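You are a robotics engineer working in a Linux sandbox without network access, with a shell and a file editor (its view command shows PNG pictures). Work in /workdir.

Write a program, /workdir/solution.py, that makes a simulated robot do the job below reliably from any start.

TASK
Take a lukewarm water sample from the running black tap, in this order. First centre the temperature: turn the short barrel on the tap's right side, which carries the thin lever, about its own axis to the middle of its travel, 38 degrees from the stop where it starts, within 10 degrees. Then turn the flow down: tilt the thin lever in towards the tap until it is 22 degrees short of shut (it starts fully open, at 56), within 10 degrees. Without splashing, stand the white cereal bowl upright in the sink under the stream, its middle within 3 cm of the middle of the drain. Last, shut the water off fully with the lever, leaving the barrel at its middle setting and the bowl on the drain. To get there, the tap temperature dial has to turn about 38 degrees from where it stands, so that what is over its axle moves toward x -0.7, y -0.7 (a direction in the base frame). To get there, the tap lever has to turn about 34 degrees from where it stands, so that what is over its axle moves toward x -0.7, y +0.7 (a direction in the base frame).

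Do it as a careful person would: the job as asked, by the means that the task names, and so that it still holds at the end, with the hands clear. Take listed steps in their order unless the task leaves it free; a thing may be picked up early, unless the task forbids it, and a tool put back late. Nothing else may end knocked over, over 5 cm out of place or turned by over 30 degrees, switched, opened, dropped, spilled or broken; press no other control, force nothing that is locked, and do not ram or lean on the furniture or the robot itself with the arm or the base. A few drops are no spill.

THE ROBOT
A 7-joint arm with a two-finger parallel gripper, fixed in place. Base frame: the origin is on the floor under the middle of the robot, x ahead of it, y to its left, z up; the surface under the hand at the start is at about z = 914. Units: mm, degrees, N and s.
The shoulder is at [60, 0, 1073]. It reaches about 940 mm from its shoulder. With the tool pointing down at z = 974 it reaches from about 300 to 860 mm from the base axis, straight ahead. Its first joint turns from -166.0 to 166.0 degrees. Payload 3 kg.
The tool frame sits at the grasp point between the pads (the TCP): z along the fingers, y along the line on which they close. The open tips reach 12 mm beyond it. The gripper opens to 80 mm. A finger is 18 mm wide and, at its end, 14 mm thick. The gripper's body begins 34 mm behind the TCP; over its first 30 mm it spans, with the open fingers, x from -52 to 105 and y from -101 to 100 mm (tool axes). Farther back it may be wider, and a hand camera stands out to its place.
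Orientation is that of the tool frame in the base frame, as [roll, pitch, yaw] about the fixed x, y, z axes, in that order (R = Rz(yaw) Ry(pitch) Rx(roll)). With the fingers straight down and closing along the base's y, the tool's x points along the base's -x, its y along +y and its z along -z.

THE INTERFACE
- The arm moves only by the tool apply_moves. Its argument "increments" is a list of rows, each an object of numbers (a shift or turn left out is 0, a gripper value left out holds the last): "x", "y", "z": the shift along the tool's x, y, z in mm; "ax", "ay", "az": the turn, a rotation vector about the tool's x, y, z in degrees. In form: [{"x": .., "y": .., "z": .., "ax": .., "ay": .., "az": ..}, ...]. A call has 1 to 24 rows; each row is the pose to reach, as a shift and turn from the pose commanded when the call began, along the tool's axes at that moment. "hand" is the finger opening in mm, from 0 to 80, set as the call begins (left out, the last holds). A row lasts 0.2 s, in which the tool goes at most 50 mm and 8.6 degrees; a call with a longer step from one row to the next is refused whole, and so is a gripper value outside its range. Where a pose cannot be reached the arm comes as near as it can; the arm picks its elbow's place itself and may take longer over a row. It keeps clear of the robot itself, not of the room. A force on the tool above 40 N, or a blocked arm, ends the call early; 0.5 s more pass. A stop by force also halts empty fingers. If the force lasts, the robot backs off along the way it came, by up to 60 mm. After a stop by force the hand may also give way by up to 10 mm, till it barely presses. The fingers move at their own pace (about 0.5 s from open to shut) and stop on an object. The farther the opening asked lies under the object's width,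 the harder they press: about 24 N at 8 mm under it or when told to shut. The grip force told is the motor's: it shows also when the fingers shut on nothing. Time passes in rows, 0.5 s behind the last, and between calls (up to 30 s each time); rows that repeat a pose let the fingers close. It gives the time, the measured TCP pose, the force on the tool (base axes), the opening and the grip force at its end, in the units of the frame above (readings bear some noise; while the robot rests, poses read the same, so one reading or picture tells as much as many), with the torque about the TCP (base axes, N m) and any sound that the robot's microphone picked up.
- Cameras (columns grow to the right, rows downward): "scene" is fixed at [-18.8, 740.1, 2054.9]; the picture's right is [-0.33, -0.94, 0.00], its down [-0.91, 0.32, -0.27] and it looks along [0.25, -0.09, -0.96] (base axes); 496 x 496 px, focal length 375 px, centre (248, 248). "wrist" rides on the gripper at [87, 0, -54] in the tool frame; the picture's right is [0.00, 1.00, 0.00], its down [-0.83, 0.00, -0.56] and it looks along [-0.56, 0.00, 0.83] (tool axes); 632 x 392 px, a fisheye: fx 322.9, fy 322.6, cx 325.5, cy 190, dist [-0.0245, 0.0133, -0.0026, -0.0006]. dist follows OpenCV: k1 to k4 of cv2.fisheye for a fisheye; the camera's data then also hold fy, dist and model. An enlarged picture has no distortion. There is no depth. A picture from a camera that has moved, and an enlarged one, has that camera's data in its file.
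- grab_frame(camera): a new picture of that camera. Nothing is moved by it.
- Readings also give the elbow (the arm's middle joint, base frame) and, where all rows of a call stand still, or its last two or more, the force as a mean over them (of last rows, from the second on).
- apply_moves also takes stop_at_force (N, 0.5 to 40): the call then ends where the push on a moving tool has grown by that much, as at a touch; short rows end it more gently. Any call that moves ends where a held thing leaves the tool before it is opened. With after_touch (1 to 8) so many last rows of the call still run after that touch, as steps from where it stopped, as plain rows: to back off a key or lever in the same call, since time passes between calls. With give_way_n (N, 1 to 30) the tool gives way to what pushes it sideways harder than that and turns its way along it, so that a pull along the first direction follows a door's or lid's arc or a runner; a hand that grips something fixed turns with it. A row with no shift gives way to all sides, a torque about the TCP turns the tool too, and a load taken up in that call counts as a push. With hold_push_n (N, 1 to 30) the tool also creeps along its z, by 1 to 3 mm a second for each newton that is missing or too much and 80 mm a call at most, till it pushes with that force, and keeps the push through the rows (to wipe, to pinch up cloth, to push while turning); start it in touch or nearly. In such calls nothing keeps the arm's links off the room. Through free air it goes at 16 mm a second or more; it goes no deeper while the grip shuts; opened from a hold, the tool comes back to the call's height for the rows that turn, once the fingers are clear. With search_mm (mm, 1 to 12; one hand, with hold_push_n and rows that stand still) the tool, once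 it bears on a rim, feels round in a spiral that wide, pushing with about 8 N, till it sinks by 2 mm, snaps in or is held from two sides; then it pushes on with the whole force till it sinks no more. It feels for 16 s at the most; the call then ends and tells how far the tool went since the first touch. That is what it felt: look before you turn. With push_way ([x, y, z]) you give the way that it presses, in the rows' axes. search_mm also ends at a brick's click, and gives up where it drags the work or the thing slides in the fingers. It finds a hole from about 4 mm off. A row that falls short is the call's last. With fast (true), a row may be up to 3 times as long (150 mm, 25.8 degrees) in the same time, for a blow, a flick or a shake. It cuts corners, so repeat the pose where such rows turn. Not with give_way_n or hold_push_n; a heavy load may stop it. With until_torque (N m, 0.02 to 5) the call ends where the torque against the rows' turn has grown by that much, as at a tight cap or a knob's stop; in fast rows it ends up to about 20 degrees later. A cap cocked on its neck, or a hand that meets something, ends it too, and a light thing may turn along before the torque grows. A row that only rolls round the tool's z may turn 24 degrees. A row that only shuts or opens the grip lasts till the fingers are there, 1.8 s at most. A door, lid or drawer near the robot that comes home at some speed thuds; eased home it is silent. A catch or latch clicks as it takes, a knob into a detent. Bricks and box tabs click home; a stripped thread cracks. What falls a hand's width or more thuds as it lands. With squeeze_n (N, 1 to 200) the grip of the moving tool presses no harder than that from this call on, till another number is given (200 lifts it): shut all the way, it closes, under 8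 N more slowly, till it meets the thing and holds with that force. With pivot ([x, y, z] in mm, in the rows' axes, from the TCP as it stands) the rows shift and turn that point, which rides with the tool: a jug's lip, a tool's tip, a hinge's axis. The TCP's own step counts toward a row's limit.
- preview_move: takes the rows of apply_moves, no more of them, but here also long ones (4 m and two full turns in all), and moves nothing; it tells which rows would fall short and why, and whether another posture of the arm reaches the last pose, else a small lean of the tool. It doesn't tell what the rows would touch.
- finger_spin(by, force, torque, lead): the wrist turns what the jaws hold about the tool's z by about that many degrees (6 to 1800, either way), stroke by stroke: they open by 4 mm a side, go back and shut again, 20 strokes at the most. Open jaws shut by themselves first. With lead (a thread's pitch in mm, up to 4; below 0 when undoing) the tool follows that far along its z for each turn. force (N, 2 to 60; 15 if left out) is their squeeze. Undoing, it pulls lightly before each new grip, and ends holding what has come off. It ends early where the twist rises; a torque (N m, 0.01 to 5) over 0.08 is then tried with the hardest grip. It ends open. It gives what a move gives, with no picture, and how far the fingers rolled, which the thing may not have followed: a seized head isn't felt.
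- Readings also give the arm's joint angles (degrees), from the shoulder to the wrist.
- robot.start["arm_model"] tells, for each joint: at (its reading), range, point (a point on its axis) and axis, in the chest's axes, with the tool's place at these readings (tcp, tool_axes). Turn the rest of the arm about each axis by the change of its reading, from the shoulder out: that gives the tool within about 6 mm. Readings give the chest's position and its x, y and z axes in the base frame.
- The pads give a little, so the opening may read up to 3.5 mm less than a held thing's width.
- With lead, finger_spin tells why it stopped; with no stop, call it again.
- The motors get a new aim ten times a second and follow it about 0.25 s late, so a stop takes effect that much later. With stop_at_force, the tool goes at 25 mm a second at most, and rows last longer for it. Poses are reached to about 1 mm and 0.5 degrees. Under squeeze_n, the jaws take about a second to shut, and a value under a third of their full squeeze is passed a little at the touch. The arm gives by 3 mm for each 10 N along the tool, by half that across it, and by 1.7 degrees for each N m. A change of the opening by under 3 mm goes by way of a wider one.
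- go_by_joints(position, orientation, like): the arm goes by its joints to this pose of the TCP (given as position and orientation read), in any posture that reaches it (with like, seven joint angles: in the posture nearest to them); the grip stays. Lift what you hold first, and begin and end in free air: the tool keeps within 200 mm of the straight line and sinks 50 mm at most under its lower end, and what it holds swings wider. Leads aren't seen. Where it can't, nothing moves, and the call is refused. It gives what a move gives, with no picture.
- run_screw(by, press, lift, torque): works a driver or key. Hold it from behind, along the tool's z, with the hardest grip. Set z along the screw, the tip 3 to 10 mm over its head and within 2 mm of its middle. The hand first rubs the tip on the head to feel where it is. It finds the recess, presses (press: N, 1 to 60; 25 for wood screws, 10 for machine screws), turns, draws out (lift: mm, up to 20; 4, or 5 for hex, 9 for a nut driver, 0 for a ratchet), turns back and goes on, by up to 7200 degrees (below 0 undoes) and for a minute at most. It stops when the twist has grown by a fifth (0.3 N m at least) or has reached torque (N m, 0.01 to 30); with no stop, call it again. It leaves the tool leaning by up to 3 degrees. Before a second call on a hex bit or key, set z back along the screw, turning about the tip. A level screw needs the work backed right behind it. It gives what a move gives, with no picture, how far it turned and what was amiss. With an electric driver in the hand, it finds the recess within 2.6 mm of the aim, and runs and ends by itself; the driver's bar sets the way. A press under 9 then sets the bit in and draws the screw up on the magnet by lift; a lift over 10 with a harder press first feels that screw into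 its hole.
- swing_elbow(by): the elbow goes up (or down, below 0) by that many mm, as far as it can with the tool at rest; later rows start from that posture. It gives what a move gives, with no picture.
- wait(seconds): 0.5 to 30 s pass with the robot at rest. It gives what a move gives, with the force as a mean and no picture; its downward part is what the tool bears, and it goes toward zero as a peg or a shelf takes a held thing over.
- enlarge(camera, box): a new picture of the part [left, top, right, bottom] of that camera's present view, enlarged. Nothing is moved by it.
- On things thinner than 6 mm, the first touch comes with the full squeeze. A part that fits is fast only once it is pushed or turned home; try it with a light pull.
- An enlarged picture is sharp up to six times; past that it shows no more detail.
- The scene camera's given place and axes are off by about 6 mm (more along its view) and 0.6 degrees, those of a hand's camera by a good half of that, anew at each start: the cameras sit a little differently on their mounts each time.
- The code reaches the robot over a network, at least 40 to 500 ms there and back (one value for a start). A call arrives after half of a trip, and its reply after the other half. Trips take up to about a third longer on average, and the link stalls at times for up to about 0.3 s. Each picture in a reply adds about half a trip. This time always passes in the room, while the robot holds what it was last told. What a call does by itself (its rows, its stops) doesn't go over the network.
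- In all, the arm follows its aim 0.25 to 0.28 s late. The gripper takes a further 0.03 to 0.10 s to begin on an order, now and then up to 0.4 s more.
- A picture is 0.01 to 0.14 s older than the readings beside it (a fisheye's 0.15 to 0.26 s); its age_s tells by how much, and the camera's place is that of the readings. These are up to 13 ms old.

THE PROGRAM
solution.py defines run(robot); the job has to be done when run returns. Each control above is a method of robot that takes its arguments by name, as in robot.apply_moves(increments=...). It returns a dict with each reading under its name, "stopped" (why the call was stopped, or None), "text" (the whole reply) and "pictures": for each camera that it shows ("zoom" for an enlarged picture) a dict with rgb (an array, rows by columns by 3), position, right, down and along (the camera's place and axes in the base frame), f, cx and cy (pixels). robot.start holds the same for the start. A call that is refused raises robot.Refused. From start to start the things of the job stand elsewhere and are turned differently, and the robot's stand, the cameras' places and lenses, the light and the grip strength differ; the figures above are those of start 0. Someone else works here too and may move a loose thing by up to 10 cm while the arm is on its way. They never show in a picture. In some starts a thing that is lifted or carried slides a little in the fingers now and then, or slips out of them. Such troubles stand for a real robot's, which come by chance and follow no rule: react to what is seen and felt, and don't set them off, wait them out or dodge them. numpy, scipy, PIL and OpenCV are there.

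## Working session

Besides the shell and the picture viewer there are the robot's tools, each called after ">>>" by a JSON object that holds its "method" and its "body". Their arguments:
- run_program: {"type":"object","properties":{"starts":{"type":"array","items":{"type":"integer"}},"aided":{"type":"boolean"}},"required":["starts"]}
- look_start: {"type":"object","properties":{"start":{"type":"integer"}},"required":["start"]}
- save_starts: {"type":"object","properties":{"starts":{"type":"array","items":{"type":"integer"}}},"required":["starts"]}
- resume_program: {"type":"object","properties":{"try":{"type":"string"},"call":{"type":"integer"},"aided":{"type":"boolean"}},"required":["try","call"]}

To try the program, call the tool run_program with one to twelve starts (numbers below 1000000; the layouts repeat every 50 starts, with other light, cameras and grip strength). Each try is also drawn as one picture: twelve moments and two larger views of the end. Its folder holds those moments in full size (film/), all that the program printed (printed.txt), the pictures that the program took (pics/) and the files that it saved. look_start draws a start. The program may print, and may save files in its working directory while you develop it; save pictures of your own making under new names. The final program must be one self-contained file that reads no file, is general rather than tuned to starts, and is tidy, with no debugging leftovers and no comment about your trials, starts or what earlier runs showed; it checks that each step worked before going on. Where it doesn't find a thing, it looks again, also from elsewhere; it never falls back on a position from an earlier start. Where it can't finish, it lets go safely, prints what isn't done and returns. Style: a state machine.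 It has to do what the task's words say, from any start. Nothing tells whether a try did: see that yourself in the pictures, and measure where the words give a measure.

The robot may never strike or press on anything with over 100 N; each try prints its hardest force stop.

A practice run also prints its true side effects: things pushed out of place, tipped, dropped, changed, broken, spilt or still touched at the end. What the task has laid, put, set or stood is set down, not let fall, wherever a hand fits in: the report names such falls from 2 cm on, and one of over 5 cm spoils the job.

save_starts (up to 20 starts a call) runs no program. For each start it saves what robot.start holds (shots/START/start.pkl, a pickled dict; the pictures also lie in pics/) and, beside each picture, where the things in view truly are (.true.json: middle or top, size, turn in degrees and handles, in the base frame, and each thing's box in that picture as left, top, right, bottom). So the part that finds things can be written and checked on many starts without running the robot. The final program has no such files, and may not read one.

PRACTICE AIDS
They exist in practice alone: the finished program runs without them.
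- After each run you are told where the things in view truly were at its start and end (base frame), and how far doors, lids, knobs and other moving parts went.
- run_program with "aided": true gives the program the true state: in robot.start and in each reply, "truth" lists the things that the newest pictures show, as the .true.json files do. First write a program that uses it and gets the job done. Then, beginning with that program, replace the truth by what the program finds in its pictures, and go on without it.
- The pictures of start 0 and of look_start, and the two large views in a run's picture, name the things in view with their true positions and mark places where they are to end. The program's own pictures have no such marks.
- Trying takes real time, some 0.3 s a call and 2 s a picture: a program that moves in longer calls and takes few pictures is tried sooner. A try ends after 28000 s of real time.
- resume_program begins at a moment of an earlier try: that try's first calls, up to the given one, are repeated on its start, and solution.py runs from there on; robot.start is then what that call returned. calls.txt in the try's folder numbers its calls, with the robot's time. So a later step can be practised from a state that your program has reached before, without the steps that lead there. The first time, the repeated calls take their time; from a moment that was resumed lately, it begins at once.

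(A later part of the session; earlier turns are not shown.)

>>> {"method": "run_program", "body": {"starts": [31,10,12,159,166,33,169,155], "aided": true}}

```text
start 31: the program ran to its end; ended at 169 s after 91 calls; force stops 1, the hardest at 40 N; side effects: none; picture: runs/026_start31/film.png
truly, at the start (base frame, mm): tap temperature dial middle [585.0, -755.0, 975.0], turned to 0.0 degrees (shut 0.0, open 75.0); tap lever middle [555.0, -755.0, 1003.0], turned to 56.0 degrees (shut 0.0, open 56.0); cereal bowl middle [176.0, -432.0, 948.0], turned -92.0 degrees; sink top [650.0, -490.0, 695.0], turned -180.0 degrees
truly, at the end (base frame, mm): tap temperature dial middle [585.0, -755.0, 975.0], turned to 38.0 degrees (shut 0.0, open 75.0); tap lever middle [572.0, -730.0, 1007.0], turned to 19.6 degrees (shut 0.0, open 56.0); cereal bowl middle [645.0, -588.0, 722.0], turned -85.0 degrees; sink top [650.0, -490.0, 695.0], turned -180.0 degrees; foam soap bottle middle [877.0, -762.0, 992.0], turned -180.0 degrees; soap pump middle [881.0, -762.0, 1092.0], slid to -0.0 (shut 0.0, open 14.0); sink stopper middle [1117.0, -530.0, 924.0], turned -180.0 degrees; hand-written notice middle [629.0, -830.0, 1157.0], turned -180.0 degrees
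truly, parts that move: tap temperature dial turns from 0 (shut) to 75 (open) degrees: 0 at the start, 0 to 38 on the way, 38 at the end; tap lever turns from 0 (shut) to 56 (open) degrees: 56 at the start, 19.6 to 56 on the way, 19.6 at the end; flip lid turns from 0 (shut) to 125 (open) degrees: 112 at the start, 112 to 112 on the way, 112 at the end; sprayer trigger slides from 0 (shut) to 5 (open) mm: -0 at the start, -0 to -0 on the way, -0 at the end; soap pump slides from 0 (shut) to 14 (open) mm: -0 at the start, -0 to -0 on the way, -0 at the end; sash window slides from 0 (shut) to 380 (open) mm: -0 at the start, -0 to -0 on the way, -0 at the end
centre_dial Trouble: stopped in row 1: the force on the tool passed its limit at 40 N (the readings are from after the st
FAULT: waited 12
pick_bowl Trouble: the arm fell short of its aim
pick_bowl Trouble: the arm fell short of its aim
pick_bowl Trouble: the arm fell short of its aim
pick_bowl Trouble: the arm fell short of its aim
pick_bowl Not done: stand the bowl on the drain; shut the water off

start 10: the program ran to its end; ended at 163 s after 89 calls; force stops 0; side effects: none; picture: runs/026_start10/film.png
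truly, at the start (base frame, mm): tap temperature dial middle [473.0, 736.0, 975.0], turned to 0.0 degrees (shut 0.0, open 75.0); tap lever middle [495.0, 714.0, 1003.0], turned to 56.0 degrees (shut 0.0, open 56.0); cereal bowl middle [688.0, 213.0, 948.0], turned -53.0 degrees; sink top [240.0, 594.0, 695.0], turned -45.0 degrees; sprayer trigger middle [636.0, 539.0, 1032.0], slid to -0.0 (shut 0.0, open 5.0); side sprayer middle [656.0, 570.0, 999.0], turned -45.0 degrees; flip lid middle [743.0, 387.0, 1085.0], turned to 112.0 degrees (shut 0.0, open 125.0); dish soap bottle middle [731.0, 375.0, 992.0], turned -45.0 degrees
truly, at the end (base frame, mm): tap temperature dial middle [473.0, 736.0, 975.0], turned to 38.2 degrees (shut 0.0, open 75.0); tap lever middle [456.0, 715.0, 1009.0], turned to 0.0 degrees (shut 0.0, open 56.0); cereal bowl middle [314.0, 666.0, 719.0], turned -97.0 degrees; sink top [240.0, 594.0, 695.0], turned -45.0 degrees; sprayer trigger middle [636.0, 539.0, 1032.0], slid to -0.0 (shut 0.0, open 5.0); side sprayer middle [656.0, 570.0, 999.0], turned -45.0 degrees; dish soap bottle middle [731.0, 375.0, 992.0], turned -45.0 degrees; flip lid middle [743.0, 387.0, 1085.0], turned to 112.0 degrees (shut 0.0, open 125.0); hand-written notice middle [495.0, 819.0, 1157.0], turned -45.0 degrees
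truly, parts that move: tap temperature dial turns from 0 (shut) to 75 (open) degrees: 0 at the start, 0 to 40.5 on the way, 38.2 at the end; tap lever turns from 0 (shut) to 56 (open) degrees: 56 at the start, -0 to 56 on the way, 0 at the end; sprayer trigger slides from 0 (shut) to 5 (open) mm: -0 at the start, -0 to -0 on the way, -0 at the end; flip lid turns from 0 (shut) to 125 (open) degrees: 112 at the start, 112 to 112 on the way, 112 at the end; soap pump slides from 0 (shut) to 14 (open) mm: -0 at the start, -0 to -0 on the way, -0 at the end; sash window slides from 0 (shut) to 380 (open) mm: -0 at the start, -0 to -0 on the way, -0 at the end
FAULT: dropping at -170 7 735
carry_bowl Trouble: the held thing left the tool
shut_off Done.

start 12: the program ran to its end; ended at 166 s after 87 calls; force stops 0; side effects: none; picture: runs/026_start12/film.png
truly, at the start (base frame, mm): tap temperature dial middle [755.0, 585.0, 975.0], turned to 0.0 degrees (shut 0.0, open 75.0); tap lever middle [755.0, 555.0, 1003.0], turned to 56.0 degrees (shut 0.0, open 56.0); cereal bowl middle [512.0, 97.0, 948.0], turned 96.0 degrees; sink top [490.0, 650.0, 695.0], turned -90.0 degrees
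truly, at the end (base frame, mm): tap temperature dial middle [755.0, 585.0, 975.0], turned to 37.5 degrees (shut 0.0, open 75.0); tap lever middle [729.0, 583.0, 1009.0], turned to -0.0 degrees (shut 0.0, open 56.0); cereal bowl middle [592.0, 648.0, 719.0], turned 146.0 degrees; sink top [490.0, 650.0, 695.0], turned -90.0 degrees; sprayer trigger middle [731.0, 331.0, 1032.0], slid to -0.0 (shut 0.0, open 5.0); side sprayer middle [767.0, 339.0, 999.0], turned -90.0 degrees; hand-written notice middle [830.0, 629.0, 1157.0], turned -90.0 degrees
truly, parts that move: tap temperature dial turns from 0 (shut) to 75 (open) degrees: 0 at the start, 0 to 40 on the way, 37.5 at the end; tap lever turns from 0 (shut) to 56 (open) degrees: 56 at the start, -0 to 56 on the way, -0 at the end; sprayer trigger slides from 0 (shut) to 5 (open) mm: -0 at the start, -0 to -0 on the way, -0 at the end; soap pump slides from 0 (shut) to 14 (open) mm: -0 at the start, -0 to -0 on the way, -0 at the end; sash window slides from 0 (shut) to 380 (open) mm: -0 at the start, -0 to -0 on the way, -0 at the end; flip lid turns from 0 (shut) to 125 (open) degrees: 112 at the start, 112 to 112 on the way, 112 at the end
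FAULT: dropping at -227 -246 892
carry_bowl Trouble: the held thing left the tool
shut_off Done.

start 159: the program ran to its end; ended at 152 s after 79 calls; force stops 0; side effects: none; picture: runs/026_start159/film.png
truly, at the start (base frame, mm): tap temperature dial middle [805.0, 435.0, 975.0], turned to 0.0 degrees (shut 0.0, open 75.0); tap lever middle [805.0, 405.0, 1003.0], turned to 56.0 degrees (shut 0.0, open 56.0); cereal bowl middle [352.0, -131.0, 948.0], turned -100.0 degrees; sink top [540.0, 500.0, 695.0], turned -90.0 degrees
truly, at the end (base frame, mm): tap temperature dial middle [805.0, 435.0, 975.0], turned to 37.1 degrees (shut 0.0, open 75.0); tap lever middle [779.0, 433.0, 1009.0], turned to -0.0 degrees (shut 0.0, open 56.0); cereal bowl middle [642.0, 498.0, 719.0], turned -1.0 degrees; sink top [540.0, 500.0, 695.0], turned -90.0 degrees; sprayer trigger middle [781.0, 181.0, 1032.0], slid to -0.0 (shut 0.0, open 5.0); side sprayer middle [818.0, 189.0, 999.0], turned -90.0 degrees; hand-written notice middle [880.0, 478.0, 1157.0], turned -90.0 degrees; dish soap bottle middle [788.0, -32.0, 992.0], turned -90.0 degrees
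truly, parts that move: tap temperature dial turns from 0 (shut) to 75 (open) degrees: 0 at the start, 0 to 40.6 on the way, 37.1 at the end; tap lever turns from 0 (shut) to 56 (open) degrees: 56 at the start, -0 to 56 on the way, -0 at the end; sprayer trigger slides from 0 (shut) to 5 (open) mm: -0 at the start, -0 to -0 on the way, -0 at the end; soap pump slides from 0 (shut) to 14 (open) mm: -0 at the start, -0 to -0 on the way, -0 at the end; flip lid turns from 0 (shut) to 125 (open) degrees: 112 at the start, 112 to 112 on the way, 112 at the end; sash window slides from 0 (shut) to 380 (open) mm: -0 at the start, -0 to -0 on the way, -0 at the end
FAULT: shallow grip
pick_bowl Trouble: the arm fell short of its aim
shut_off Done.

start 166: the program ran to its end; ended at 160 s after 74 calls; force stops 0; side effects: none; picture: runs/026_start166/film.png
truly, at the start (base frame, mm): tap temperature dial middle [705.0, 585.0, 975.0], turned to 0.0 degrees (shut 0.0, open 75.0); tap lever middle [705.0, 555.0, 1003.0], turned to 56.0 degrees (shut 0.0, open 56.0); cereal bowl middle [353.0, 134.0, 948.0], turned -103.0 degrees; sink top [440.0, 650.0, 695.0], turned -90.0 degrees; flip lid middle [648.0, 155.0, 1085.0], turned to 112.0 degrees (shut 0.0, open 125.0); arrow card middle [685.0, 62.0, 1402.0], turned 180.0 degrees; dish soap bottle middle [632.0, 155.0, 992.0], turned -90.0 degrees; vase middle [729.0, 137.0, 1442.0], turned -94.0 degrees; sprayer trigger middle [681.0, 331.0, 1032.0], slid to -0.0 (shut 0.0, open 5.0)
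truly, at the end (base frame, mm): tap temperature dial middle [705.0, 585.0, 975.0], turned to 37.4 degrees (shut 0.0, open 75.0); tap lever middle [679.0, 583.0, 1009.0], turned to 0.0 degrees (shut 0.0, open 56.0); cereal bowl middle [543.0, 648.0, 719.0], turned -19.0 degrees; sink top [440.0, 650.0, 695.0], turned -90.0 degrees; sprayer trigger middle [681.0, 331.0, 1032.0], slid to -0.0 (shut 0.0, open 5.0); side sprayer middle [717.0, 339.0, 999.0], turned -90.0 degrees; dish soap bottle middle [632.0, 155.0, 992.0], turned -90.0 degrees; hand-written notice middle [780.0, 629.0, 1157.0], turned -90.0 degrees
truly, parts that move: tap temperature dial turns from 0 (shut) to 75 (open) degrees: 0 at the start, 0 to 40.9 on the way, 37.4 at the end; tap lever turns from 0 (shut) to 56 (open) degrees: 56 at the start, 0 to 56 on the way, 0 at the end; flip lid turns from 0 (shut) to 125 (open) degrees: 112 at the start, 112 to 112 on the way, 112 at the end; sprayer trigger slides from 0 (shut) to 5 (open) mm: -0 at the start, -0 to -0 on the way, -0 at the end; soap pump slides from 0 (shut) to 14 (open) mm: -0 at the start, -0 to -0 on the way, -0 at the end; sash window slides from 0 (shut) to 380 (open) mm: -0 at the start, -0 to -0 on the way, -0 at the end
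FAULT: waited 12
shut_off Done.

start 33: the program ran to its end; ended at 144 s after 77 calls; force stops 0; side effects: none; picture: runs/026_start33/film.png
truly, at the start (base frame, mm): tap temperature dial middle [948.0, -191.0, 975.0], turned to 0.0 degrees (shut 0.0, open 75.0); tap lever middle [926.0, -212.0, 1003.0], turned to 56.0 degrees (shut 0.0, open 56.0); cereal bowl middle [364.0, -511.0, 948.0], turned -38.0 degrees; sink top [806.0, 42.0, 695.0], turned -135.0 degrees
truly, at the end (base frame, mm): tap temperature dial middle [948.0, -191.0, 975.0], turned to 38.4 degrees (shut 0.0, open 75.0); tap lever middle [927.0, -173.0, 1009.0], turned to 0.0 degrees (shut 0.0, open 56.0); cereal bowl middle [877.0, -31.0, 719.0], turned -42.0 degrees; sink top [806.0, 42.0, 695.0], turned -135.0 degrees; sprayer trigger middle [751.0, -354.0, 1032.0], slid to -0.0 (shut 0.0, open 5.0); side sprayer middle [782.0, -374.0, 999.0], turned -135.0 degrees; dish soap bottle middle [592.0, -443.0, 992.0], turned -135.0 degrees; hand-written notice middle [1031.0, -213.0, 1157.0], turned -135.0 degrees
truly, parts that move: tap temperature dial turns from 0 (shut) to 75 (open) degrees: 0 at the start, 0 to 40 on the way, 38.4 at the end; tap lever turns from 0 (shut) to 56 (open) degrees: 56 at the start, -0 to 56 on the way, 0 at the end; flip lid turns from 0 (shut) to 125 (open) degrees: 112 at the start, 112 to 112 on the way, 112 at the end; sprayer trigger slides from 0 (shut) to 5 (open) mm: -0 at the start, -0 to -0 on the way, -0 at the end; soap pump slides from 0 (shut) to 14 (open) mm: -0 at the start, -0 to -0 on the way, -0 at the end; sash window slides from 0 (shut) to 380 (open) mm: -0 at the start, -0 to -0 on the way, -0 at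 the end
FAULT: shallow grip
pick_bowl Trouble: the arm fell short of its aim
shut_off Done.

start 169: the program ran to its end; ended at 250 s after 146 calls; force stops 0; side effects: none; picture: runs/026_start169/film.png
truly, at the start (base frame, mm): tap temperature dial middle [755.0, 485.0, 975.0], turned to 0.0 degrees (shut 0.0, open 75.0); tap lever middle [755.0, 455.0, 1003.0], turned to 56.0 degrees (shut 0.0, open 56.0); cereal bowl middle [454.0, 72.0, 948.0], turned 9.0 degrees; sink top [490.0, 550.0, 695.0], turned -90.0 degrees; flip lid middle [616.0, 18.0, 1085.0], turned to 112.0 degrees (shut 0.0, open 125.0); dish soap bottle middle [600.0, 18.0, 992.0], turned -90.0 degrees
truly, at the end (base frame, mm): tap temperature dial middle [755.0, 485.0, 975.0], turned to 38.3 degrees (shut 0.0, open 75.0); tap lever middle [728.0, 483.0, 1009.0], turned to 0.0 degrees (shut 0.0, open 56.0); cereal bowl middle [592.0, 547.0, 719.0], turned 73.0 degrees; sink top [490.0, 550.0, 695.0], turned -90.0 degrees; sprayer trigger middle [731.0, 231.0, 1032.0], slid to -0.0 (shut 0.0, open 5.0); side sprayer middle [767.0, 239.0, 999.0], turned -90.0 degrees; flip lid middle [616.0, 18.0, 1085.0], turned to 112.0 degrees (shut 0.0, open 125.0); dish soap bottle middle [600.0, 18.0, 992.0], turned -90.0 degrees; hand-written notice middle [830.0, 529.0, 1157.0], turned -90.0 degrees
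truly, parts that move: tap temperature dial turns from 0 (shut) to 75 (open) degrees: 0 at the start, 0 to 40.3 on the way, 38.3 at the end; tap lever turns from 0 (shut) to 56 (open) degrees: 56 at the start, -0 to 56 on the way, 0 at the end; flip lid turns from 0 (shut) to 125 (open) degrees: 112 at the start, 112 to 112 on the way, 112 at the end; sprayer trigger slides from 0 (shut) to 5 (open) mm: -0 at the start, -0 to -0 on the way, -0 at the end; soap pump slides from 0 (shut) to 14 (open) mm: -0 at the start, -0 to -0 on the way, -0 at the end; sash window slides from 0 (shut) to 380 (open) mm: -0 at the start, -0 to -0 on the way, -0 at the end
FAULT: dropping at -220 -235 785
carry_bowl Trouble: the held thing left the tool
pick_bowl Trouble: the fingers shut on nothing
shut_off Done.

start 155: the program ran to its end; ended at 167 s after 81 calls; force stops 0; side effects: none; picture: runs/026_start155/film.png
truly, at the start (base frame, mm): tap temperature dial middle [755.0, 585.0, 975.0], turned to 0.0 degrees (shut 0.0, open 75.0); tap lever middle [755.0, 555.0, 1003.0], turned to 56.0 degrees (shut 0.0, open 56.0); cereal bowl middle [316.0, 32.0, 948.0], turned -2.0 degrees; sink top [490.0, 650.0, 695.0], turned -90.0 degrees; arrow card middle [735.0, 62.0, 1402.0], turned 180.0 degrees; flip lid middle [773.0, 118.0, 1085.0], turned to 112.0 degrees (shut 0.0, open 125.0); vase middle [779.0, 137.0, 1442.0], turned -94.0 degrees; dish soap bottle middle [757.0, 118.0, 992.0], turned -90.0 degrees
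truly, at the end (base frame, mm): tap temperature dial middle [755.0, 585.0, 975.0], turned to 36.5 degrees (shut 0.0, open 75.0); tap lever middle [730.0, 583.0, 1010.0], turned to 0.0 degrees (shut 0.0, open 56.0); cereal bowl middle [593.0, 647.0, 719.0], turned 100.0 degrees; sink top [490.0, 650.0, 695.0], turned -90.0 degrees; sprayer trigger middle [731.0, 331.0, 1032.0], slid to -0.0 (shut 0.0, open 5.0); side sprayer middle [768.0, 339.0, 999.0], turned -90.0 degrees; hand-written notice middle [830.0, 628.0, 1157.0], turned -90.0 degrees; dish soap bottle middle [757.0, 118.0, 992.0], turned -90.0 degrees; flip lid middle [773.0, 118.0, 1085.0], turned to 112.0 degrees (shut 0.0, open 125.0)
truly, parts that move: tap temperature dial turns from 0 (shut) to 75 (open) degrees: 0 at the start, 0 to 38.1 on the way, 36.5 at the end; tap lever turns from 0 (shut) to 56 (open) degrees: 56 at the start, -0 to 56 on the way, 0 at the end; flip lid turns from 0 (shut) to 125 (open) degrees: 112 at the start, 112 to 112 on the way, 112 at the end; sprayer trigger slides from 0 (shut) to 5 (open) mm: -0 at the start, -0 to -0 on the way, -0 at the end; soap pump slides from 0 (shut) to 14 (open) mm: -0 at the start, -0 to -0 on the way, -0 at the end; sash window slides from 0 (shut) to 380 (open) mm: -0 at the start, -0 to -0 on the way, -0 at the end
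FAULT: shallow grip
pick_bowl Trouble: the arm fell short of its aim
shut_off Done.
```

```bash
cd /workdir; sed -n '1,/Step: lower_flow/p' runs/026_start31/log.txt | sed 's/array(//g' | cut -c1-235 | head -50; echo; sed -n '/Step: set_bowl/,$p' runs/026_start31/log.txt | sed 's/array(//g; s/ T \[[^]]*\]//' | cut -c1-190 | head -40
```

```text
Step: find_sink
    pic 1 scene
       find_sink (1.37, [-3., -2.,  0., -0.]))
Step: measure_tap
    mv t8.2 11 {'hand': 80} [-419.9 -300.2 1231.2] F [-1.2 -0.2  0.1] T [ 2. -2.  2.] op 80.1 q [-39, -35, -8, 135, -9, 58, 13]  
    pic 2 wrist TRUE [56.0, 0.0] ([-320., -472.,  948.]), 0) True
    pic 3 wrist TRUE [56.0, 0.0] ([-320., -472.,  948.]), 0) True
       snap_to_tap ([-6.6, -2. ,  0. ,  1. ]), 0.84, 1.0)
       fit_tap ([ 8.7,  6.4, -0.1, -1. ]), [ 2.4, -0.3,  3. , -0.5,  0. , -0.1]), 0.87, '')
    mv t11.9 11 {'hand': 80} [-199.7 -139.8 1050.7] F [0.7 0.1 0.5] T [ 3.   1.1 -2. ] op 80.1 q [-41, 20, -10, 106, -19, 23, 35]  
    joints t13.1 [-200.  -139.5 1050.2] like [-54, 20, 4, 106, -28, 25, 41] q [-51, 20, 1, 106, -26, 24, 40] 
    pic 4 wrist TRUE [56.0, 0.0] ([-323.4, -486. ,  948.1]), 0) True
       fit_tap ([ 3.8,  6.2,  0.4, -0.3]), [ 1.9,  0.1,  2.9, -0.4,  0.3, -0.1]), 0.86, '')
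    mv t17.4 17 {} [ -86.4 -158.8 1122.2] F [ 0.8  0.6 -0.2] T [ 0. -2.  0.] op 80.1 q [-78, 30, 26, 88, -31, 24, -72]  
    pic 5 wrist TRUE [56.0, 0.0] ([-323.9, -482.2,  947.6]), 0) True
       fit_tap ([ 1.7,  4.6, -1.4, -0.2]), [ 1.7,  0.5,  2.4, -0.2,  0.2, -0.2]), 0.77, '')
Step: centre_dial
    mv t22.0 17 {'hand': 80} [-200.7 -140.9 1049.3] F [ 0.9 -1.1  0.5] T [-4. -2.  6.] op 80.1 q [-50, 19, 0, 108, -26, 23, 39]  
    pic 6 wrist TRUE [56.0, 0.0] ([-322.8, -479.9,  949.4]), 0) True
       fit_lever ([55.5, -2.8]), [1.0, 1.0, 1.0])
The lever is at 55.5 and the barrel at -2.8 degrees.
    mv t23.7 3 {'hand': 80} [-200.7 -141.  1049.2] F [ 0.5 -0.6  0. ] T [ 1.  3. -4.] op 80.1 q [-50, 19, 0, 108, -26, 23, 39]  
    mv t28.1 17 {'hand': 30} [ -28.  -123.5 1045.8] F [ 0.2 -0.9  1.2] T [-0.  4.  1.] op 29.9 q [-72, 48, 22, 69, -33, 26, -74]  
    mv t30.4 5 {'stop_at_force': 8} [  -0.7 -109.1 1012.7] F [ 0.6  0.3 -0.5] T [ 0. -1.  2.] op 29.9 q [-69, 59, 21, 55, -32, 28, -77]  
    mv t31.2 4 {'hand': 0, 'squeeze_n': 24} [  -1.3 -109.7 1011.2] F [-3.9 -2.6 -1. ] T [2. 5. 4.] op 11.1 q [-69, 58, 21, 55, -32, 28, -77] stopped in row 1: the force on the tool passed its limit at 40 N (the readings are from after 
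Trouble: stopped in row 1: the force on the tool passed its limit at 40 N (the readings are from after the stop); the commanded pose is now the measured one
    mv t32.4 3 {'hand': 36} [  -1.  -109.5 1011.6] F [-0.1 -0.9  0.6] T [1. 2. 1.] op 36.7 q [-69, 59, 22, 55, -32, 29, -77]  
    mv t33.5 2 {} [ -30.  -124.9 1048.2] F [-0.6  0.1  0.2] T [-3. -2. -1.] op 36.7 q [-72, 47, 22, 70, -33, 26, -74]  
Step: centre_dial
    mv t37.5 17 {'hand': 80} [-199.6 -139.1 1050.5] F [-0.2  0.2 -0.1] T [-2.  2.  4.] op 79.7 q [-45, 19, -6, 108, -22, 22, 36]  
    pic 7 wrist TRUE [55.3, 1.0] ([-322.8, -479.9,  949.4]), 0) True
       fit_lever ([54.8, -3. ]), [1.0, 1.0, 1.0])
The lever is at 54.8 and the barrel at -3.0 degrees.
    mv t39.1 3 {'hand': 80} [-199.5 -139.2 1050.4] F [-1.2  0.3 -0.1] T [ 2.  0. -3.] op 79.7 q [-45, 19, -6, 108, -22, 22, 36]  
    mv t43.3 17 {'hand': 30} [ -24.5 -122.6 1045.9] F [ 0.1 -0.2 -0.3] T [-0.  1.  2.] op 30.0 q [-70, 48, 18, 68, -29, 25, -76]  
    mv t45.6 5 {'stop_at_force': 8} [  -0.5 -107.8 1013. ] F [-0.1 -0.3  0.8] T [-4. -0. -1.] op 30.0 q [-67, 58, 18, 55, -28, 28, -78]  
    mv t47.2 4 {'hand': 0, 'squeeze_n': 24} [  -0.4 -108.3 1012.3] F [-0.8 -2.2  1. ] T [-20.    6.9  12. ] op 11.3 q [-67, 58, 18, 54, -28, 29, -79]  
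    mv t50.2 12 {} [ -23.6 -107.6 1005.2] F [-2.1 -3.   2.1] T [-28.    4.9  15. ] op 11.0 q [-64, 52, 11, 66, -23, 22, -48]  
    mv t52.0 3 {'hand': 30} [ -23.7 -107.6 1005.2] F [-0.6  0.8  0.3] T [1. 3. 2.] op 30.1 q [-64, 52, 11, 66, -23, 22, -48]  
    mv t53.9 3 {} [ -90.7 -147.  1090.7] F [-0.5  0.1 -0.3] T [ 0. -1. -3.] op 30.1 q [-67, 30, 12, 91, -22, 19, -45]  
Step: centre_dial
    mv t57.9 13 {'hand': 80} [-201.8 -141.1 1051.9] F [ 0.1 -0.2 -0.1] T [1. 0. 1.] op 80.0 q [-41, 19, -10, 109, -20, 21, 35]  
    pic 8 wrist TRUE [56.0, 38.0] ([-322.8, -479.9,  949.4]), 0) True
       fit_lever ([56.8, 35.4]), [1.0, 1.0, 1.0])
The lever is at 56.8 and the barrel at 35.4 degrees.
Step: lower_flow

Step: set_bowl
    mv t125.1 2 {} [-232.9   -1.   756.9] F [-0.6  1.7 -4.2] op 13.0 q [-48, 72, 18, 53, -43, 57, -14]  
    mv t126.2 8 {'stop_at_force': 6} [-233.1   -1.1  756.5] F [ 0.3 -0.3 -5.4] op 13.1 q [-48, 72, 18, 52, -42, 58, -14] stopped in row 3: the force on the tool changed by as much as was ask
    mv t127.0 1 {} [-236.6   -0.8  756.8] F [ 1.7  0.4 -5. ] op 13.1 q [-47, 71, 18, 54, -43, 57, -13]  
    mv t128.1 8 {'stop_at_force': 6} [-236.4   -0.8  756.7] F [ 0.  -0.2 -4.8] op 13.1 q [-47, 72, 18, 54, -43, 57, -13] stopped in row 3: the force on the tool changed by as much as was ask
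    mv t128.9 1 {} [-231.3    2.4  757.8] F [-5.7 -0.2 -1.2] op 13.6 q [-47, 73, 17, 51, -42, 58, -14]  
    mv t130.3 9 {'stop_at_force': 6} [-232.1    3.2  750.9] F [-0.4  0.8 -5.5] op 11.9 q [-46, 74, 17, 50, -42, 58, -14] stopped in row 4: the force on the tool changed by as much as was ask
    mv t131.1 1 {} [-232.9    4.6  756. ] F [ 1.2  0.1 -5.1] op 12.9 q [-47, 74, 18, 50, -42, 58, -15]  
    mv t132.1 8 {'stop_at_force': 6} [-232.5    4.5  756. ] F [ 0.1 -0.4 -4.1] op 12.9 q [-47, 74, 18, 50, -42, 58, -15] stopped in row 2: the force on the tool changed by as much as was ask
    mv t132.9 1 {} [-232.5   -3.6  756.8] F [-0.5  3.9 -5.9] op 13.1 q [-48, 71, 17, 54, -42, 56, -14]  
    mv t134.2 8 {'stop_at_force': 6} [-232.9   -3.6  755.4] F [ 0.7  2.4 -5.8] op 13.2 q [-47, 71, 17, 54, -42, 56, -14] stopped in row 3: the force on the tool changed by as much as was ask
    mv t135.7 1 {} [-232.8   -1.1  757.1] F [-0.   0.7 -6.5] op 13.3 q [-47, 72, 17, 52, -42, 57, -14]  
    mv t136.8 8 {'stop_at_force': 6} [-233.3   -0.6  756.5] F [ 1.1  0.1 -4.2] op 13.3 q [-47, 72, 17, 53, -42, 57, -14] stopped in row 3: the force on the tool changed by as much as was ask
    mv t138.9 3 {'hand': 36} [-232.3   -1.2  756.2] F [-0.4 -0.6  0. ] op 36.2 q [-47, 72, 17, 52, -42, 57, -14]  
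    mv t140.1 2 {} [-246.9    5.9  803.2] F [ 1.3 -0.4 -0.7] op 36.2 q [-47, 65, 17, 58, -41, 59, -13]  
Step: check_bowl
    mv t141.6 5 {} [-297.7   -8.6  870.4] F [ 0.8 -0.9  1.2] op 36.2 q [-48, 49, 19, 78, -40, 58, -11]  
    pic 17 wrist TRUE [19.6, 38.0] ([-168.6,  -10.3,  723.4]), 13) True
       fit_bowl (([-169.3,  -10.8,  724. ]), 'foot', [-176.7,  -11.1,  690.8]), 'lean', [12.4,  0.4])), [0.81])
The bowl is 7 mm off the drain and leans 13 degrees.
Step: pick_bowl
    mv t143.5 5 {'hand': 40} [-250.9   12.7  822.3] F [ 0.1  0.  -0.1] op 40.5 q [-40, 80, 14, 25, -29, 81, -17]  
Trouble: the arm fell short of its aim
    mv t144.6 3 {'hand': 40.5} [-250.9   12.6  822.3] F [-0.3 -0.4  0.3] op 40.5 q [-40, 80, 14, 25, -29, 81, -17]  
    mv t145.8 2 {} [-260.3   20.9  870.7] F [-0.3 -0.1  0.5] op 40.5 q [-38, 77, 12, 24, -26, 85, -18]  
Step: find_bowl
    pic 18 scene TRUE [19.6, 38.0] ([-168.6,  -10.3,  723.4]), 13) True
       fit_bowl (None, [0.39, 0.39, 0.41, 0.56])
       fit_bowl (None, [0.59, 0.59, 0.37, 0.33, 0.6, 0.61, 0.59, 0.58, 0.59, 0.58])
    mv t150.9 15 {} [-299.5 -247.7 1148.7] F [0.2 0.8 0. ] op 40.5 q [-75, -12, 23, 129, -3, 34, 16]  
    mv t153.4 10 {'hand': 80} [-302.3 -478.1 1231.9] F [0.7 0.3 0.2] op 80.1 q [-90, -20, 13, 116, 2, 79, 33]  
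    pic 19 wrist TRUE [19.6, 38.0] ([-168.6,  -10.3,  723.4]), 13) True
       fit_bowl (None, [0.52, 0.56, 0.18, 0.6])
       fit_bowl (([-173. ,  -10.4,  729. ]), 'foot', [-180.8,  -10.5,  695.9]), 'lean', [13.1,  0.2])), [0.92])
Step: reach_bowl
    mv t156.3 9 {} [-300.4 -251.5 1147.4] F [ 0.1  0.3 -0.3] op 80.1 q [-76, -12, 23, 129, -3, 34, 15]  
    mv t160.3 17 {'hand': 40} [-295.3   19.2  882.9] F [-0.1  0.5 -0.2] op 39.9 q [-43, 61, 20, 53, -38, 77, 6]  
    joints t161.4 [-295.5   19.7  882.8] like [-48, 63, 31, 52, -47, 80, 8] q [-48, 64, 32, 52, -48, 80, 9] 
    pic 20 wrist TRUE [19.6, 38.0] ([-168.6,  -10.3,  723.4]), 13) True
       fit_bowl (None, [0.21, 0.19, 0.54, 0.22, 0.27, 0.23, 0.12, 0.28, 0.29, 0.22])
```

```bash
cd /workdir; sed -n '/held thing left/,$p' runs/026_start169/log.txt | sed 's/array(//g; s/ T \[[^]]*\]//; s/ q \[[^]]*\]//' | grep -v "^    mv.*{} " | cut -c1-170 | head -70
```

```text
Trouble: the held thing left the tool
    mv t123.6 3 {'hand': 36} [-287.9 -217.1  834.2] F [-0.8  0.8 -0.3] op 36.3  
Step: find_bowl
    pic 15 scene TRUE [20.6, 37.8] ([-227.3, -235.8,  729.6]), 0) True
       fit_bowl (None, [0.58, 0.58, 0.56, 0.36])
       fit_bowl (([-216.3, -244.7,  735.1]), 'foot', [-202.9, -255.7,  705.9]), 'lean', [-22.5,  18.6])), [0.8, 0.8, 0.64, 0.47, 0.79, 0.79, 0.79, 0.78, 0.84])
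Step: reach_bowl
    mv t127.7 5 {'hand': 40} [-293.3 -219.7  879.1] F [-0.6 -0.1 -0.3] op 39.7  
    joints t129.3 [-294.  -220.5  881.4] like [-94, -20, 138, 131, -10, 38, -4] 
    joints t130.7 [-293.6 -220.2  881. ] like [-118, -15, 162, 131, -24, 41, 6] 
    joints t131.9 [-293.4 -220.   880.6] like [-135, -15, 179, 130, -29, 42, 10] 
    joints t133.1 [-293.4 -220.   880.9] like [-131, -15, 174, 130, -28, 42, 8] 
    joints t134.5 [-293.4 -220.2  880.8] like [-124, -15, 168, 130, -26, 41, 7] 
    joints t135.7 [-293.4 -220.3  880.7] like [-138, -15, 182, 130, -30, 43, 10] 
    joints t136.8 [-293.4 -220.3  880.9] like [-131, -15, 175, 130, -28, 42, 9] 
    joints t138.2 [-293.7 -220.2  881.5] like [-125, -15, 169, 130, -26, 41, 7] 
    pic 16 wrist TRUE [20.6, 37.8] ([-227.3, -235.8,  729.6]), 0) True
       fit_bowl (None, [0.1, 0.1, 0.32, 0.32, 0.18, 0.2, 0.04, 0.09, 0.09, 0.19])
       fit_bowl (([-228.7, -246.9,  753.8]), 'foot', [-225.9, -256.6,  721.3]), 'lean', [-4.7, 16.4])), [0.47, 0.62])
Step: pick_bowl
    mv t141.0 5 {'hand': 40} [-296.6 -181.3  800.7] F [-0.   0.6  0.3] op 39.7  
    pic 17 wrist TRUE [20.6, 37.8] ([-227.3, -235.8,  729.6]), 0) True
       fit_bowl (([-234.1, -242.3,  743.2]), 'foot', [-238.7, -244.4,  709.6]), 'lean', [7.7, 3.6])), [0.43, 0.56])
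    mv t145.1 6 {'stop_at_force': 8} [-287.7 -201.9  764.2] F [ 0.7  0.4 -0.2] op 39.7  
    mv t146.8 4 {'hand': 0, 'squeeze_n': 200} [-287.1 -201.5  765.4] F [2.3 1.  2.8] op 4.7  
Trouble: the fingers shut on nothing
    mv t148.3 3 {'hand': 36} [-286.9 -201.4  764.1] F [0.9 0.7 0.3] op 35.8  
Step: find_bowl
    joints t151.1 [-289.  -182.8  810.1] like [-78, -52, 123, 115, 34, 53, -29] 
    joints t152.7 [-289.2 -182.8  809.3] like [-68, -74, 107, 112, 59, 69, -42] 
    joints t154.3 [-289.2 -183.   809.4] like [-63, -96, 95, 111, 77, 87, -49] 
    joints t155.4 [-289.9 -183.1  809.6] like [-64, -117, 84, 111, 93, 105, -50] 
    joints t156.4 [-289.8 -183.2  809.7] like [-63, -114, 85, 111, 91, 102, -50] 
    joints t157.5 [-289.7 -183.2  809.7] like [-63, -111, 87, 111, 88, 100, -50] 
    joints t158.6 [-289.5 -183.5  809.5] like [-63, -108, 89, 111, 86, 97, -50] 
    joints t159.7 [-289.7 -183.3  809.5] like [-63, -106, 90, 111, 84, 95, -49] 
    mv t166.2 10 {'hand': 80} [-298.5 -480.1 1230.2] F [-0.3  0.3  0. ] op 79.7  
    pic 18 wrist TRUE [20.6, 37.8] ([-226.3, -238.8,  729.6]), 0) True
       fit_bowl (None, [0.66, 0.64, 0.63, 0.49])
       fit_bowl (([-226.8, -236.9,  728.5]), 'foot', [-228. , -237.1,  694.5]), 'lean', [2.1, 0.3])), [0.98])
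Step: reach_bowl
    mv t174.0 19 {'hand': 40} [-281.4 -185.2  883.3] F [ 0.6  0.6 -0.1] op 39.6  
    joints t175.9 [-281.4 -185.3  883.1] like [-67, -60, 106, 115, 44, 64, -21] 
    joints t177.4 [-281.3 -185.4  883.3] like [-79, -38, 121, 118, 20, 53, -6] 
    joints t179.0 [-281.5 -184.8  882.9] like [-100, -26, 144, 119, -3, 50, 10] 
    joints t180.2 [-281.2 -185.4  883.4] like [-118, -22, 164, 119, -14, 51, 18] 
    joints t181.2 [-281.3 -185.4  883.3] like [-126, -22, 171, 118, -18, 52, 20] 
    joints t182.2 [-281.3 -185.4  883.3] like [-125, -21, 171, 119, -18, 52, 20] 
    joints t183.2 [-281.3 -185.4  883.3] like [-125, -21, 171, 118, -18, 52, 20] 
    joints t184.2 [-281.3 -185.4  883.3] like [-125, -21, 171, 118, -18, 52, 20] 
    pic 19 wrist TRUE [20.6, 37.8] ([-226.3, -238.8,  729.6]), 0) True
       fit_bowl (([-224.5, -242.5,  725.9]), 'foot', [-223.4, -242.5,  691.9]), 'lean', [-1.8,  0. ])), [0.92])
Step: pick_bowl
    mv t186.5 5 {'hand': 40} [-280.2 -172.2  791.7] F [1.1 0.1 0.6] op 39.6  
    pic 20 wrist TRUE [20.6, 37.8] ([-226.3, -238.8,  729.6]), 0) True
       fit_bowl (([-227.1, -241.1,  729.7]), 'foot', [-226.8, -241.3,  695.7]), 'lean', [-0.6,  0.4])), [0.94])
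    mv t190.4 5 {'stop_at_force': 8} [-271.6 -192.3  746.9] F [ 0.   0.  -0.5] op 39.6  
    mv t192.2 4 {'hand': 0, 'squeeze_n': 200} [-271.5 -192.5  746.4] F [ 0.1 -0.6 -0.1] op 11.2  
    pic 21 wrist TRUE [20.6, 37.8] ([-224.3, -244.8,  760.6]), 1) True
       fit_bowl (([-225. , -246.7,  760.3]), 'foot', [-224.3, -246.7,  726.3]), 'lean', [-1.2,  0.1])), [0.52, 0.83])
Step: carry_bowl
    pic 22 wrist TRUE [20.6, 37.8] ([-220.3, -232.8,  819.6]), 1) True
       fit_bowl (([-221.8, -234.1,  819.6]), 'foot', [-221.9, -234.3,  785.6]), 'lean', [0.1, 0.2])), [0.94])
    joints t200.6 [-319.8  -65.4  843.3] like [-115, -30, 170, 114, -26, 37, -11] 
    joints t201.7 [-320.2  -65.1  843.2] like [-120, -30, 175, 114, -29, 37, -9] 
    joints t202.8 [-319.8  -65.1  842.7] like [-117, -30, 172, 114, -27, 37, -10] 
    joints t203.9 [-319.7  -64.9  842.7] like [-119, -30, 174, 114, -29, 38, -9] 
    joints t205.0 [-319.6  -65.1  842.6] like [-118, -30, 173, 114, -28, 37, -9] 
    joints t206.1 [-319.7  -64.9  842.8] like [-120, -30, 175, 114, -29, 38, -9] 
    joints t207.1 [-319.6  -65.1  842.6] like [-118, -30, 173, 114, -28, 37, -9] 
```

```bash
cd /workdir; grep -E "^Step|^Trouble|    mv|joints" runs/026_start169/log.txt | sed 's/ F \[[^]]*\]//; s/ T \[[^]]*\]//; s/ like \[[^]]*\]//' | sed -n '/find_drain/,$p' | head -42 | cut -c1-130; for f in runs/02[0156]*/log.txt; do echo -n "$(echo $f | cut -d/ -f2) $(grep fit_tap $f | tail -1 | sed 's/array(//g; s/ *fit_tap (//; s/]), \[.*\]),/]/; s/, ..)$//' | tr -s ' '); "; done
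```

```text
Step: find_drain
    mv t85.5 18 {'hand': 80} [-305.6  -11.3  832.5] op 79.8 q [-78, -54, 130, 101, 29, 43, -44]  
Step: find_bowl
Step: reach_bowl
    joints t88.1 [-305.5  -11.4  832.5] q [-68, -69, 114, 98, 53, 53, -56] 
    joints t89.7 [-305.5  -11.5  832.5] q [-62, -89, 98, 97, 75, 69, -63] 
    joints t90.7 [-305.3  -11.3  832.2] q [-63, -87, 100, 97, 73, 67, -63] 
    joints t91.8 [-305.3  -11.5  832.2] q [-63, -86, 101, 97, 72, 66, -62] 
    joints t92.8 [-305.2  -11.5  832.4] q [-63, -83, 103, 97, 69, 64, -62] 
    joints t93.9 [-305.3  -11.5  832.1] q [-64, -82, 104, 97, 68, 62, -61] 
    joints t94.9 [-305.5  -11.3  832.2] q [-64, -79, 106, 98, 65, 60, -60] 
    joints t96.0 [-305.3  -11.5  832.3] q [-65, -78, 107, 98, 63, 59, -60] 
    mv t100.2 15 {} [-299.7 -248.2 1150.4] op 79.8 q [-25, -46, 56, 138, 48, 49, -20]  
    mv t102.9 10 {'hand': 40} [-354.6 -433.9 1141.3] op 40.1 q [-20, -49, 39, 144, 10, 72, -42]  
Step: pick_bowl
    mv t105.3 6 {'hand': 40} [-360.2 -415.8 1016.6] op 40.1 q [-19, -43, 50, 157, 14, 54, -34]  
    mv t106.9 2 {} [-360.1 -424.9 1001.4] op 40.1 q [-20, -42, 51, 159, 14, 50, -34]  
    mv t109.2 5 {'stop_at_force': 8} [-353.3 -439.3  965.9] op 40.1 q [-24, -37, 55, 161, 14, 43, -34]  
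    mv t111.0 4 {'hand': 0, 'squeeze_n': 200} [-353.2 -439.1  965.6] op 11.0 q [-24, -37, 55, 162, 14, 42, -34]  
    mv t112.8 5 {} [-352.8 -438.6  995.1] op 11.0 q [-22, -40, 51, 159, 13, 48, -36]  
Step: carry_bowl
    mv t118.2 21 {} [-287.8 -216.9  833.9] op 11.0 q [-80, -35, 127, 134, 12, 24, -33]  
    mv t119.9 4 {'hand': 30} [-288.  -217.1  834.1] op 30.0 q [-80, -35, 127, 134, 12, 24, -33]  
    mv t122.1 6 {'hand': 0} [-287.9 -217.1  834.2] op 0.0 q [-80, -35, 127, 134, 12, 24, -33]  
Trouble: the held thing left the tool
    mv t123.6 3 {'hand': 36} [-287.9 -217.1  834.2] op 36.3 q [-80, -35, 127, 134, 12, 24, -33]  
    mv t124.8 2 {} [-303.9 -208.3  882.6] op 36.3 q [-69, -29, 117, 136, 8, 30, -30]  
Step: find_bowl
Step: reach_bowl
    mv t127.7 5 {'hand': 40} [-293.3 -219.7  879.1] op 39.7 q [-73, -32, 118, 131, 14, 39, -21]  
    joints t129.3 [-294.  -220.5  881.4] q [-94, -19, 138, 131, -11, 38, -4] 
    joints t130.7 [-293.6 -220.2  881. ] q [-111, -16, 155, 131, -20, 40, 3] 
    joints t131.9 [-293.4 -220.   880.6] q [-107, -17, 150, 131, -18, 40, 1] 
    joints t133.1 [-293.4 -220.   880.9] q [-100, -18, 144, 131, -14, 39, -1] 
    joints t134.5 [-293.4 -220.2  880.8] q [-114, -16, 158, 131, -21, 40, 4] 
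    joints t135.7 [-293.4 -220.3  880.7] q [-107, -17, 151, 131, -18, 40, 1] 
    joints t136.8 [-293.4 -220.3  880.9] q [-101, -18, 145, 131, -14, 39, -1] 
    joints t138.2 [-293.7 -220.2  881.5] q [-114, -16, 157, 131, -21, 40, 4] 
Step: pick_bowl
    mv t141.0 5 {'hand': 40} [-296.6 -181.3  800.7] op 39.7 q [-97, -37, 146, 120, -7, 41, 4]  
    mv t142.7 2 {} [-289.3 -187.   801.4] op 39.7 q [-100, -37, 146, 118, 6, 44, -11]  
    mv t145.1 6 {'stop_at_force': 8} [-287.7 -201.9  764.2] op 39.7 q [-100, -42, 145, 119, 12, 40, -15]  
020_start56 [ 2.7, 0.6, -1.3, -0.6] 0.87; 020_start59 [ 1.2, 1.9, -0.3, -0.6] 0.92; 020_start62 [ 3.1, 0. , -0.3, -0.6] 0.84; 020_start65 [ 1.3, 1.2, 0.5, -0.3] 0.92; 020_start66 [ 0.3, -0.3, -0.9, -0.3] 0.88; 020_start67 [ 1. , 1.8, -0.5, -0.3] 0.86; 020_start69 [ 2.6, 0.4, -0.4, -0.4] 0.9; 020_start70 [ 2.7, 1.6, 0.4, -0.5] 0.89; 020_start75 [ 2.9, 1.1, -0.5, -0.4] 0.83; 020_start83 [ 0.4, 2.7, -0.1, -0.4] 0.9; 020_start84 [ 1.5, 0.6, -1. , -0.3] 0.82; 020_start85 [ 1.1, 2.1, -0. , -0.4] 0.91; 021_start104 [ 3.7, 2.2, -0.3, -0.5] 0.87; 021_start108 [ 2.8, 1.4, -0.3, -0.5] 0.87; 021_start113 [ 1.7, 0.5, -0.9, -0.4] 0.82; 021_start116 [ 2.5, 1.9, -0.1, -0.3] 0.9; 021_start119 [ 1.9, -0. , -0.8, -0.4] 0.82; 021_start121 [-0.2, -0.2, -0.4, -0.1] 0.88; 021_start122 [ 1.6, 0. , -1.8, -0.4] 0.79; 021_start123 [ 1.8, 1.1, 0.3, -0.3] 0.89; 021_start124 [ 0.9, 1.6, 0.7, -0.5] 0.92; 021_start125 [ 1.8, 2.8, 1.2, -0.2] 0.93; 021_start126 [ 3.1, 1.9, 0. , -0.4] 0.92; 021_start128 [ 3.5, 0.2, -0.1, -0.6] 0.9; 025_start0 [ 1.4, 2. , 0.3, -0.4] 0.89; 025_start10 [ 1.6, 0.2, -1.8, -0.3] 0.76; 025_start12 [ 0.6, 0.2, -0.9, -0.2] 0.87; 025_start2 [ 1.2, -0.5, -0.9, -0.3] 0.87; 025_start20 [-0.2, 0.3, -0.4, -0.1] 0.85; 025_start3 [ 2.4, 0.6, -0.9, -0.4] 0.86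; 025_start31 [ 1.6, 3.2, -1.2, -0.2] 0.76; 025_start7 [ 2.1, 2.2, 0.2, -0.6] 0.89; 026_start10 [ 1.8, 0.6, -2.4, -0.3] 0.72; 026_start12 [ 0.7, -0. , -0.9, -0.2] 0.89; 026_start155 [ 2.3, 1.3, -0.1, -0.2] 0.91; 026_start159 [-0.1, 0.1, -0.3, -0.1] 0.92; 026_start166 [ 0.2, -0.3, -1. , -0.1] 0.86; 026_start169 [ 0.1, 0. , -0.6, -0.2] 0.88; 026_start31 [ 1.7, 4.6, -1.4, -0.2] 0.77; 026_start33 [ 0. , 0. , -0.5, -0.3] 0.85; 
```

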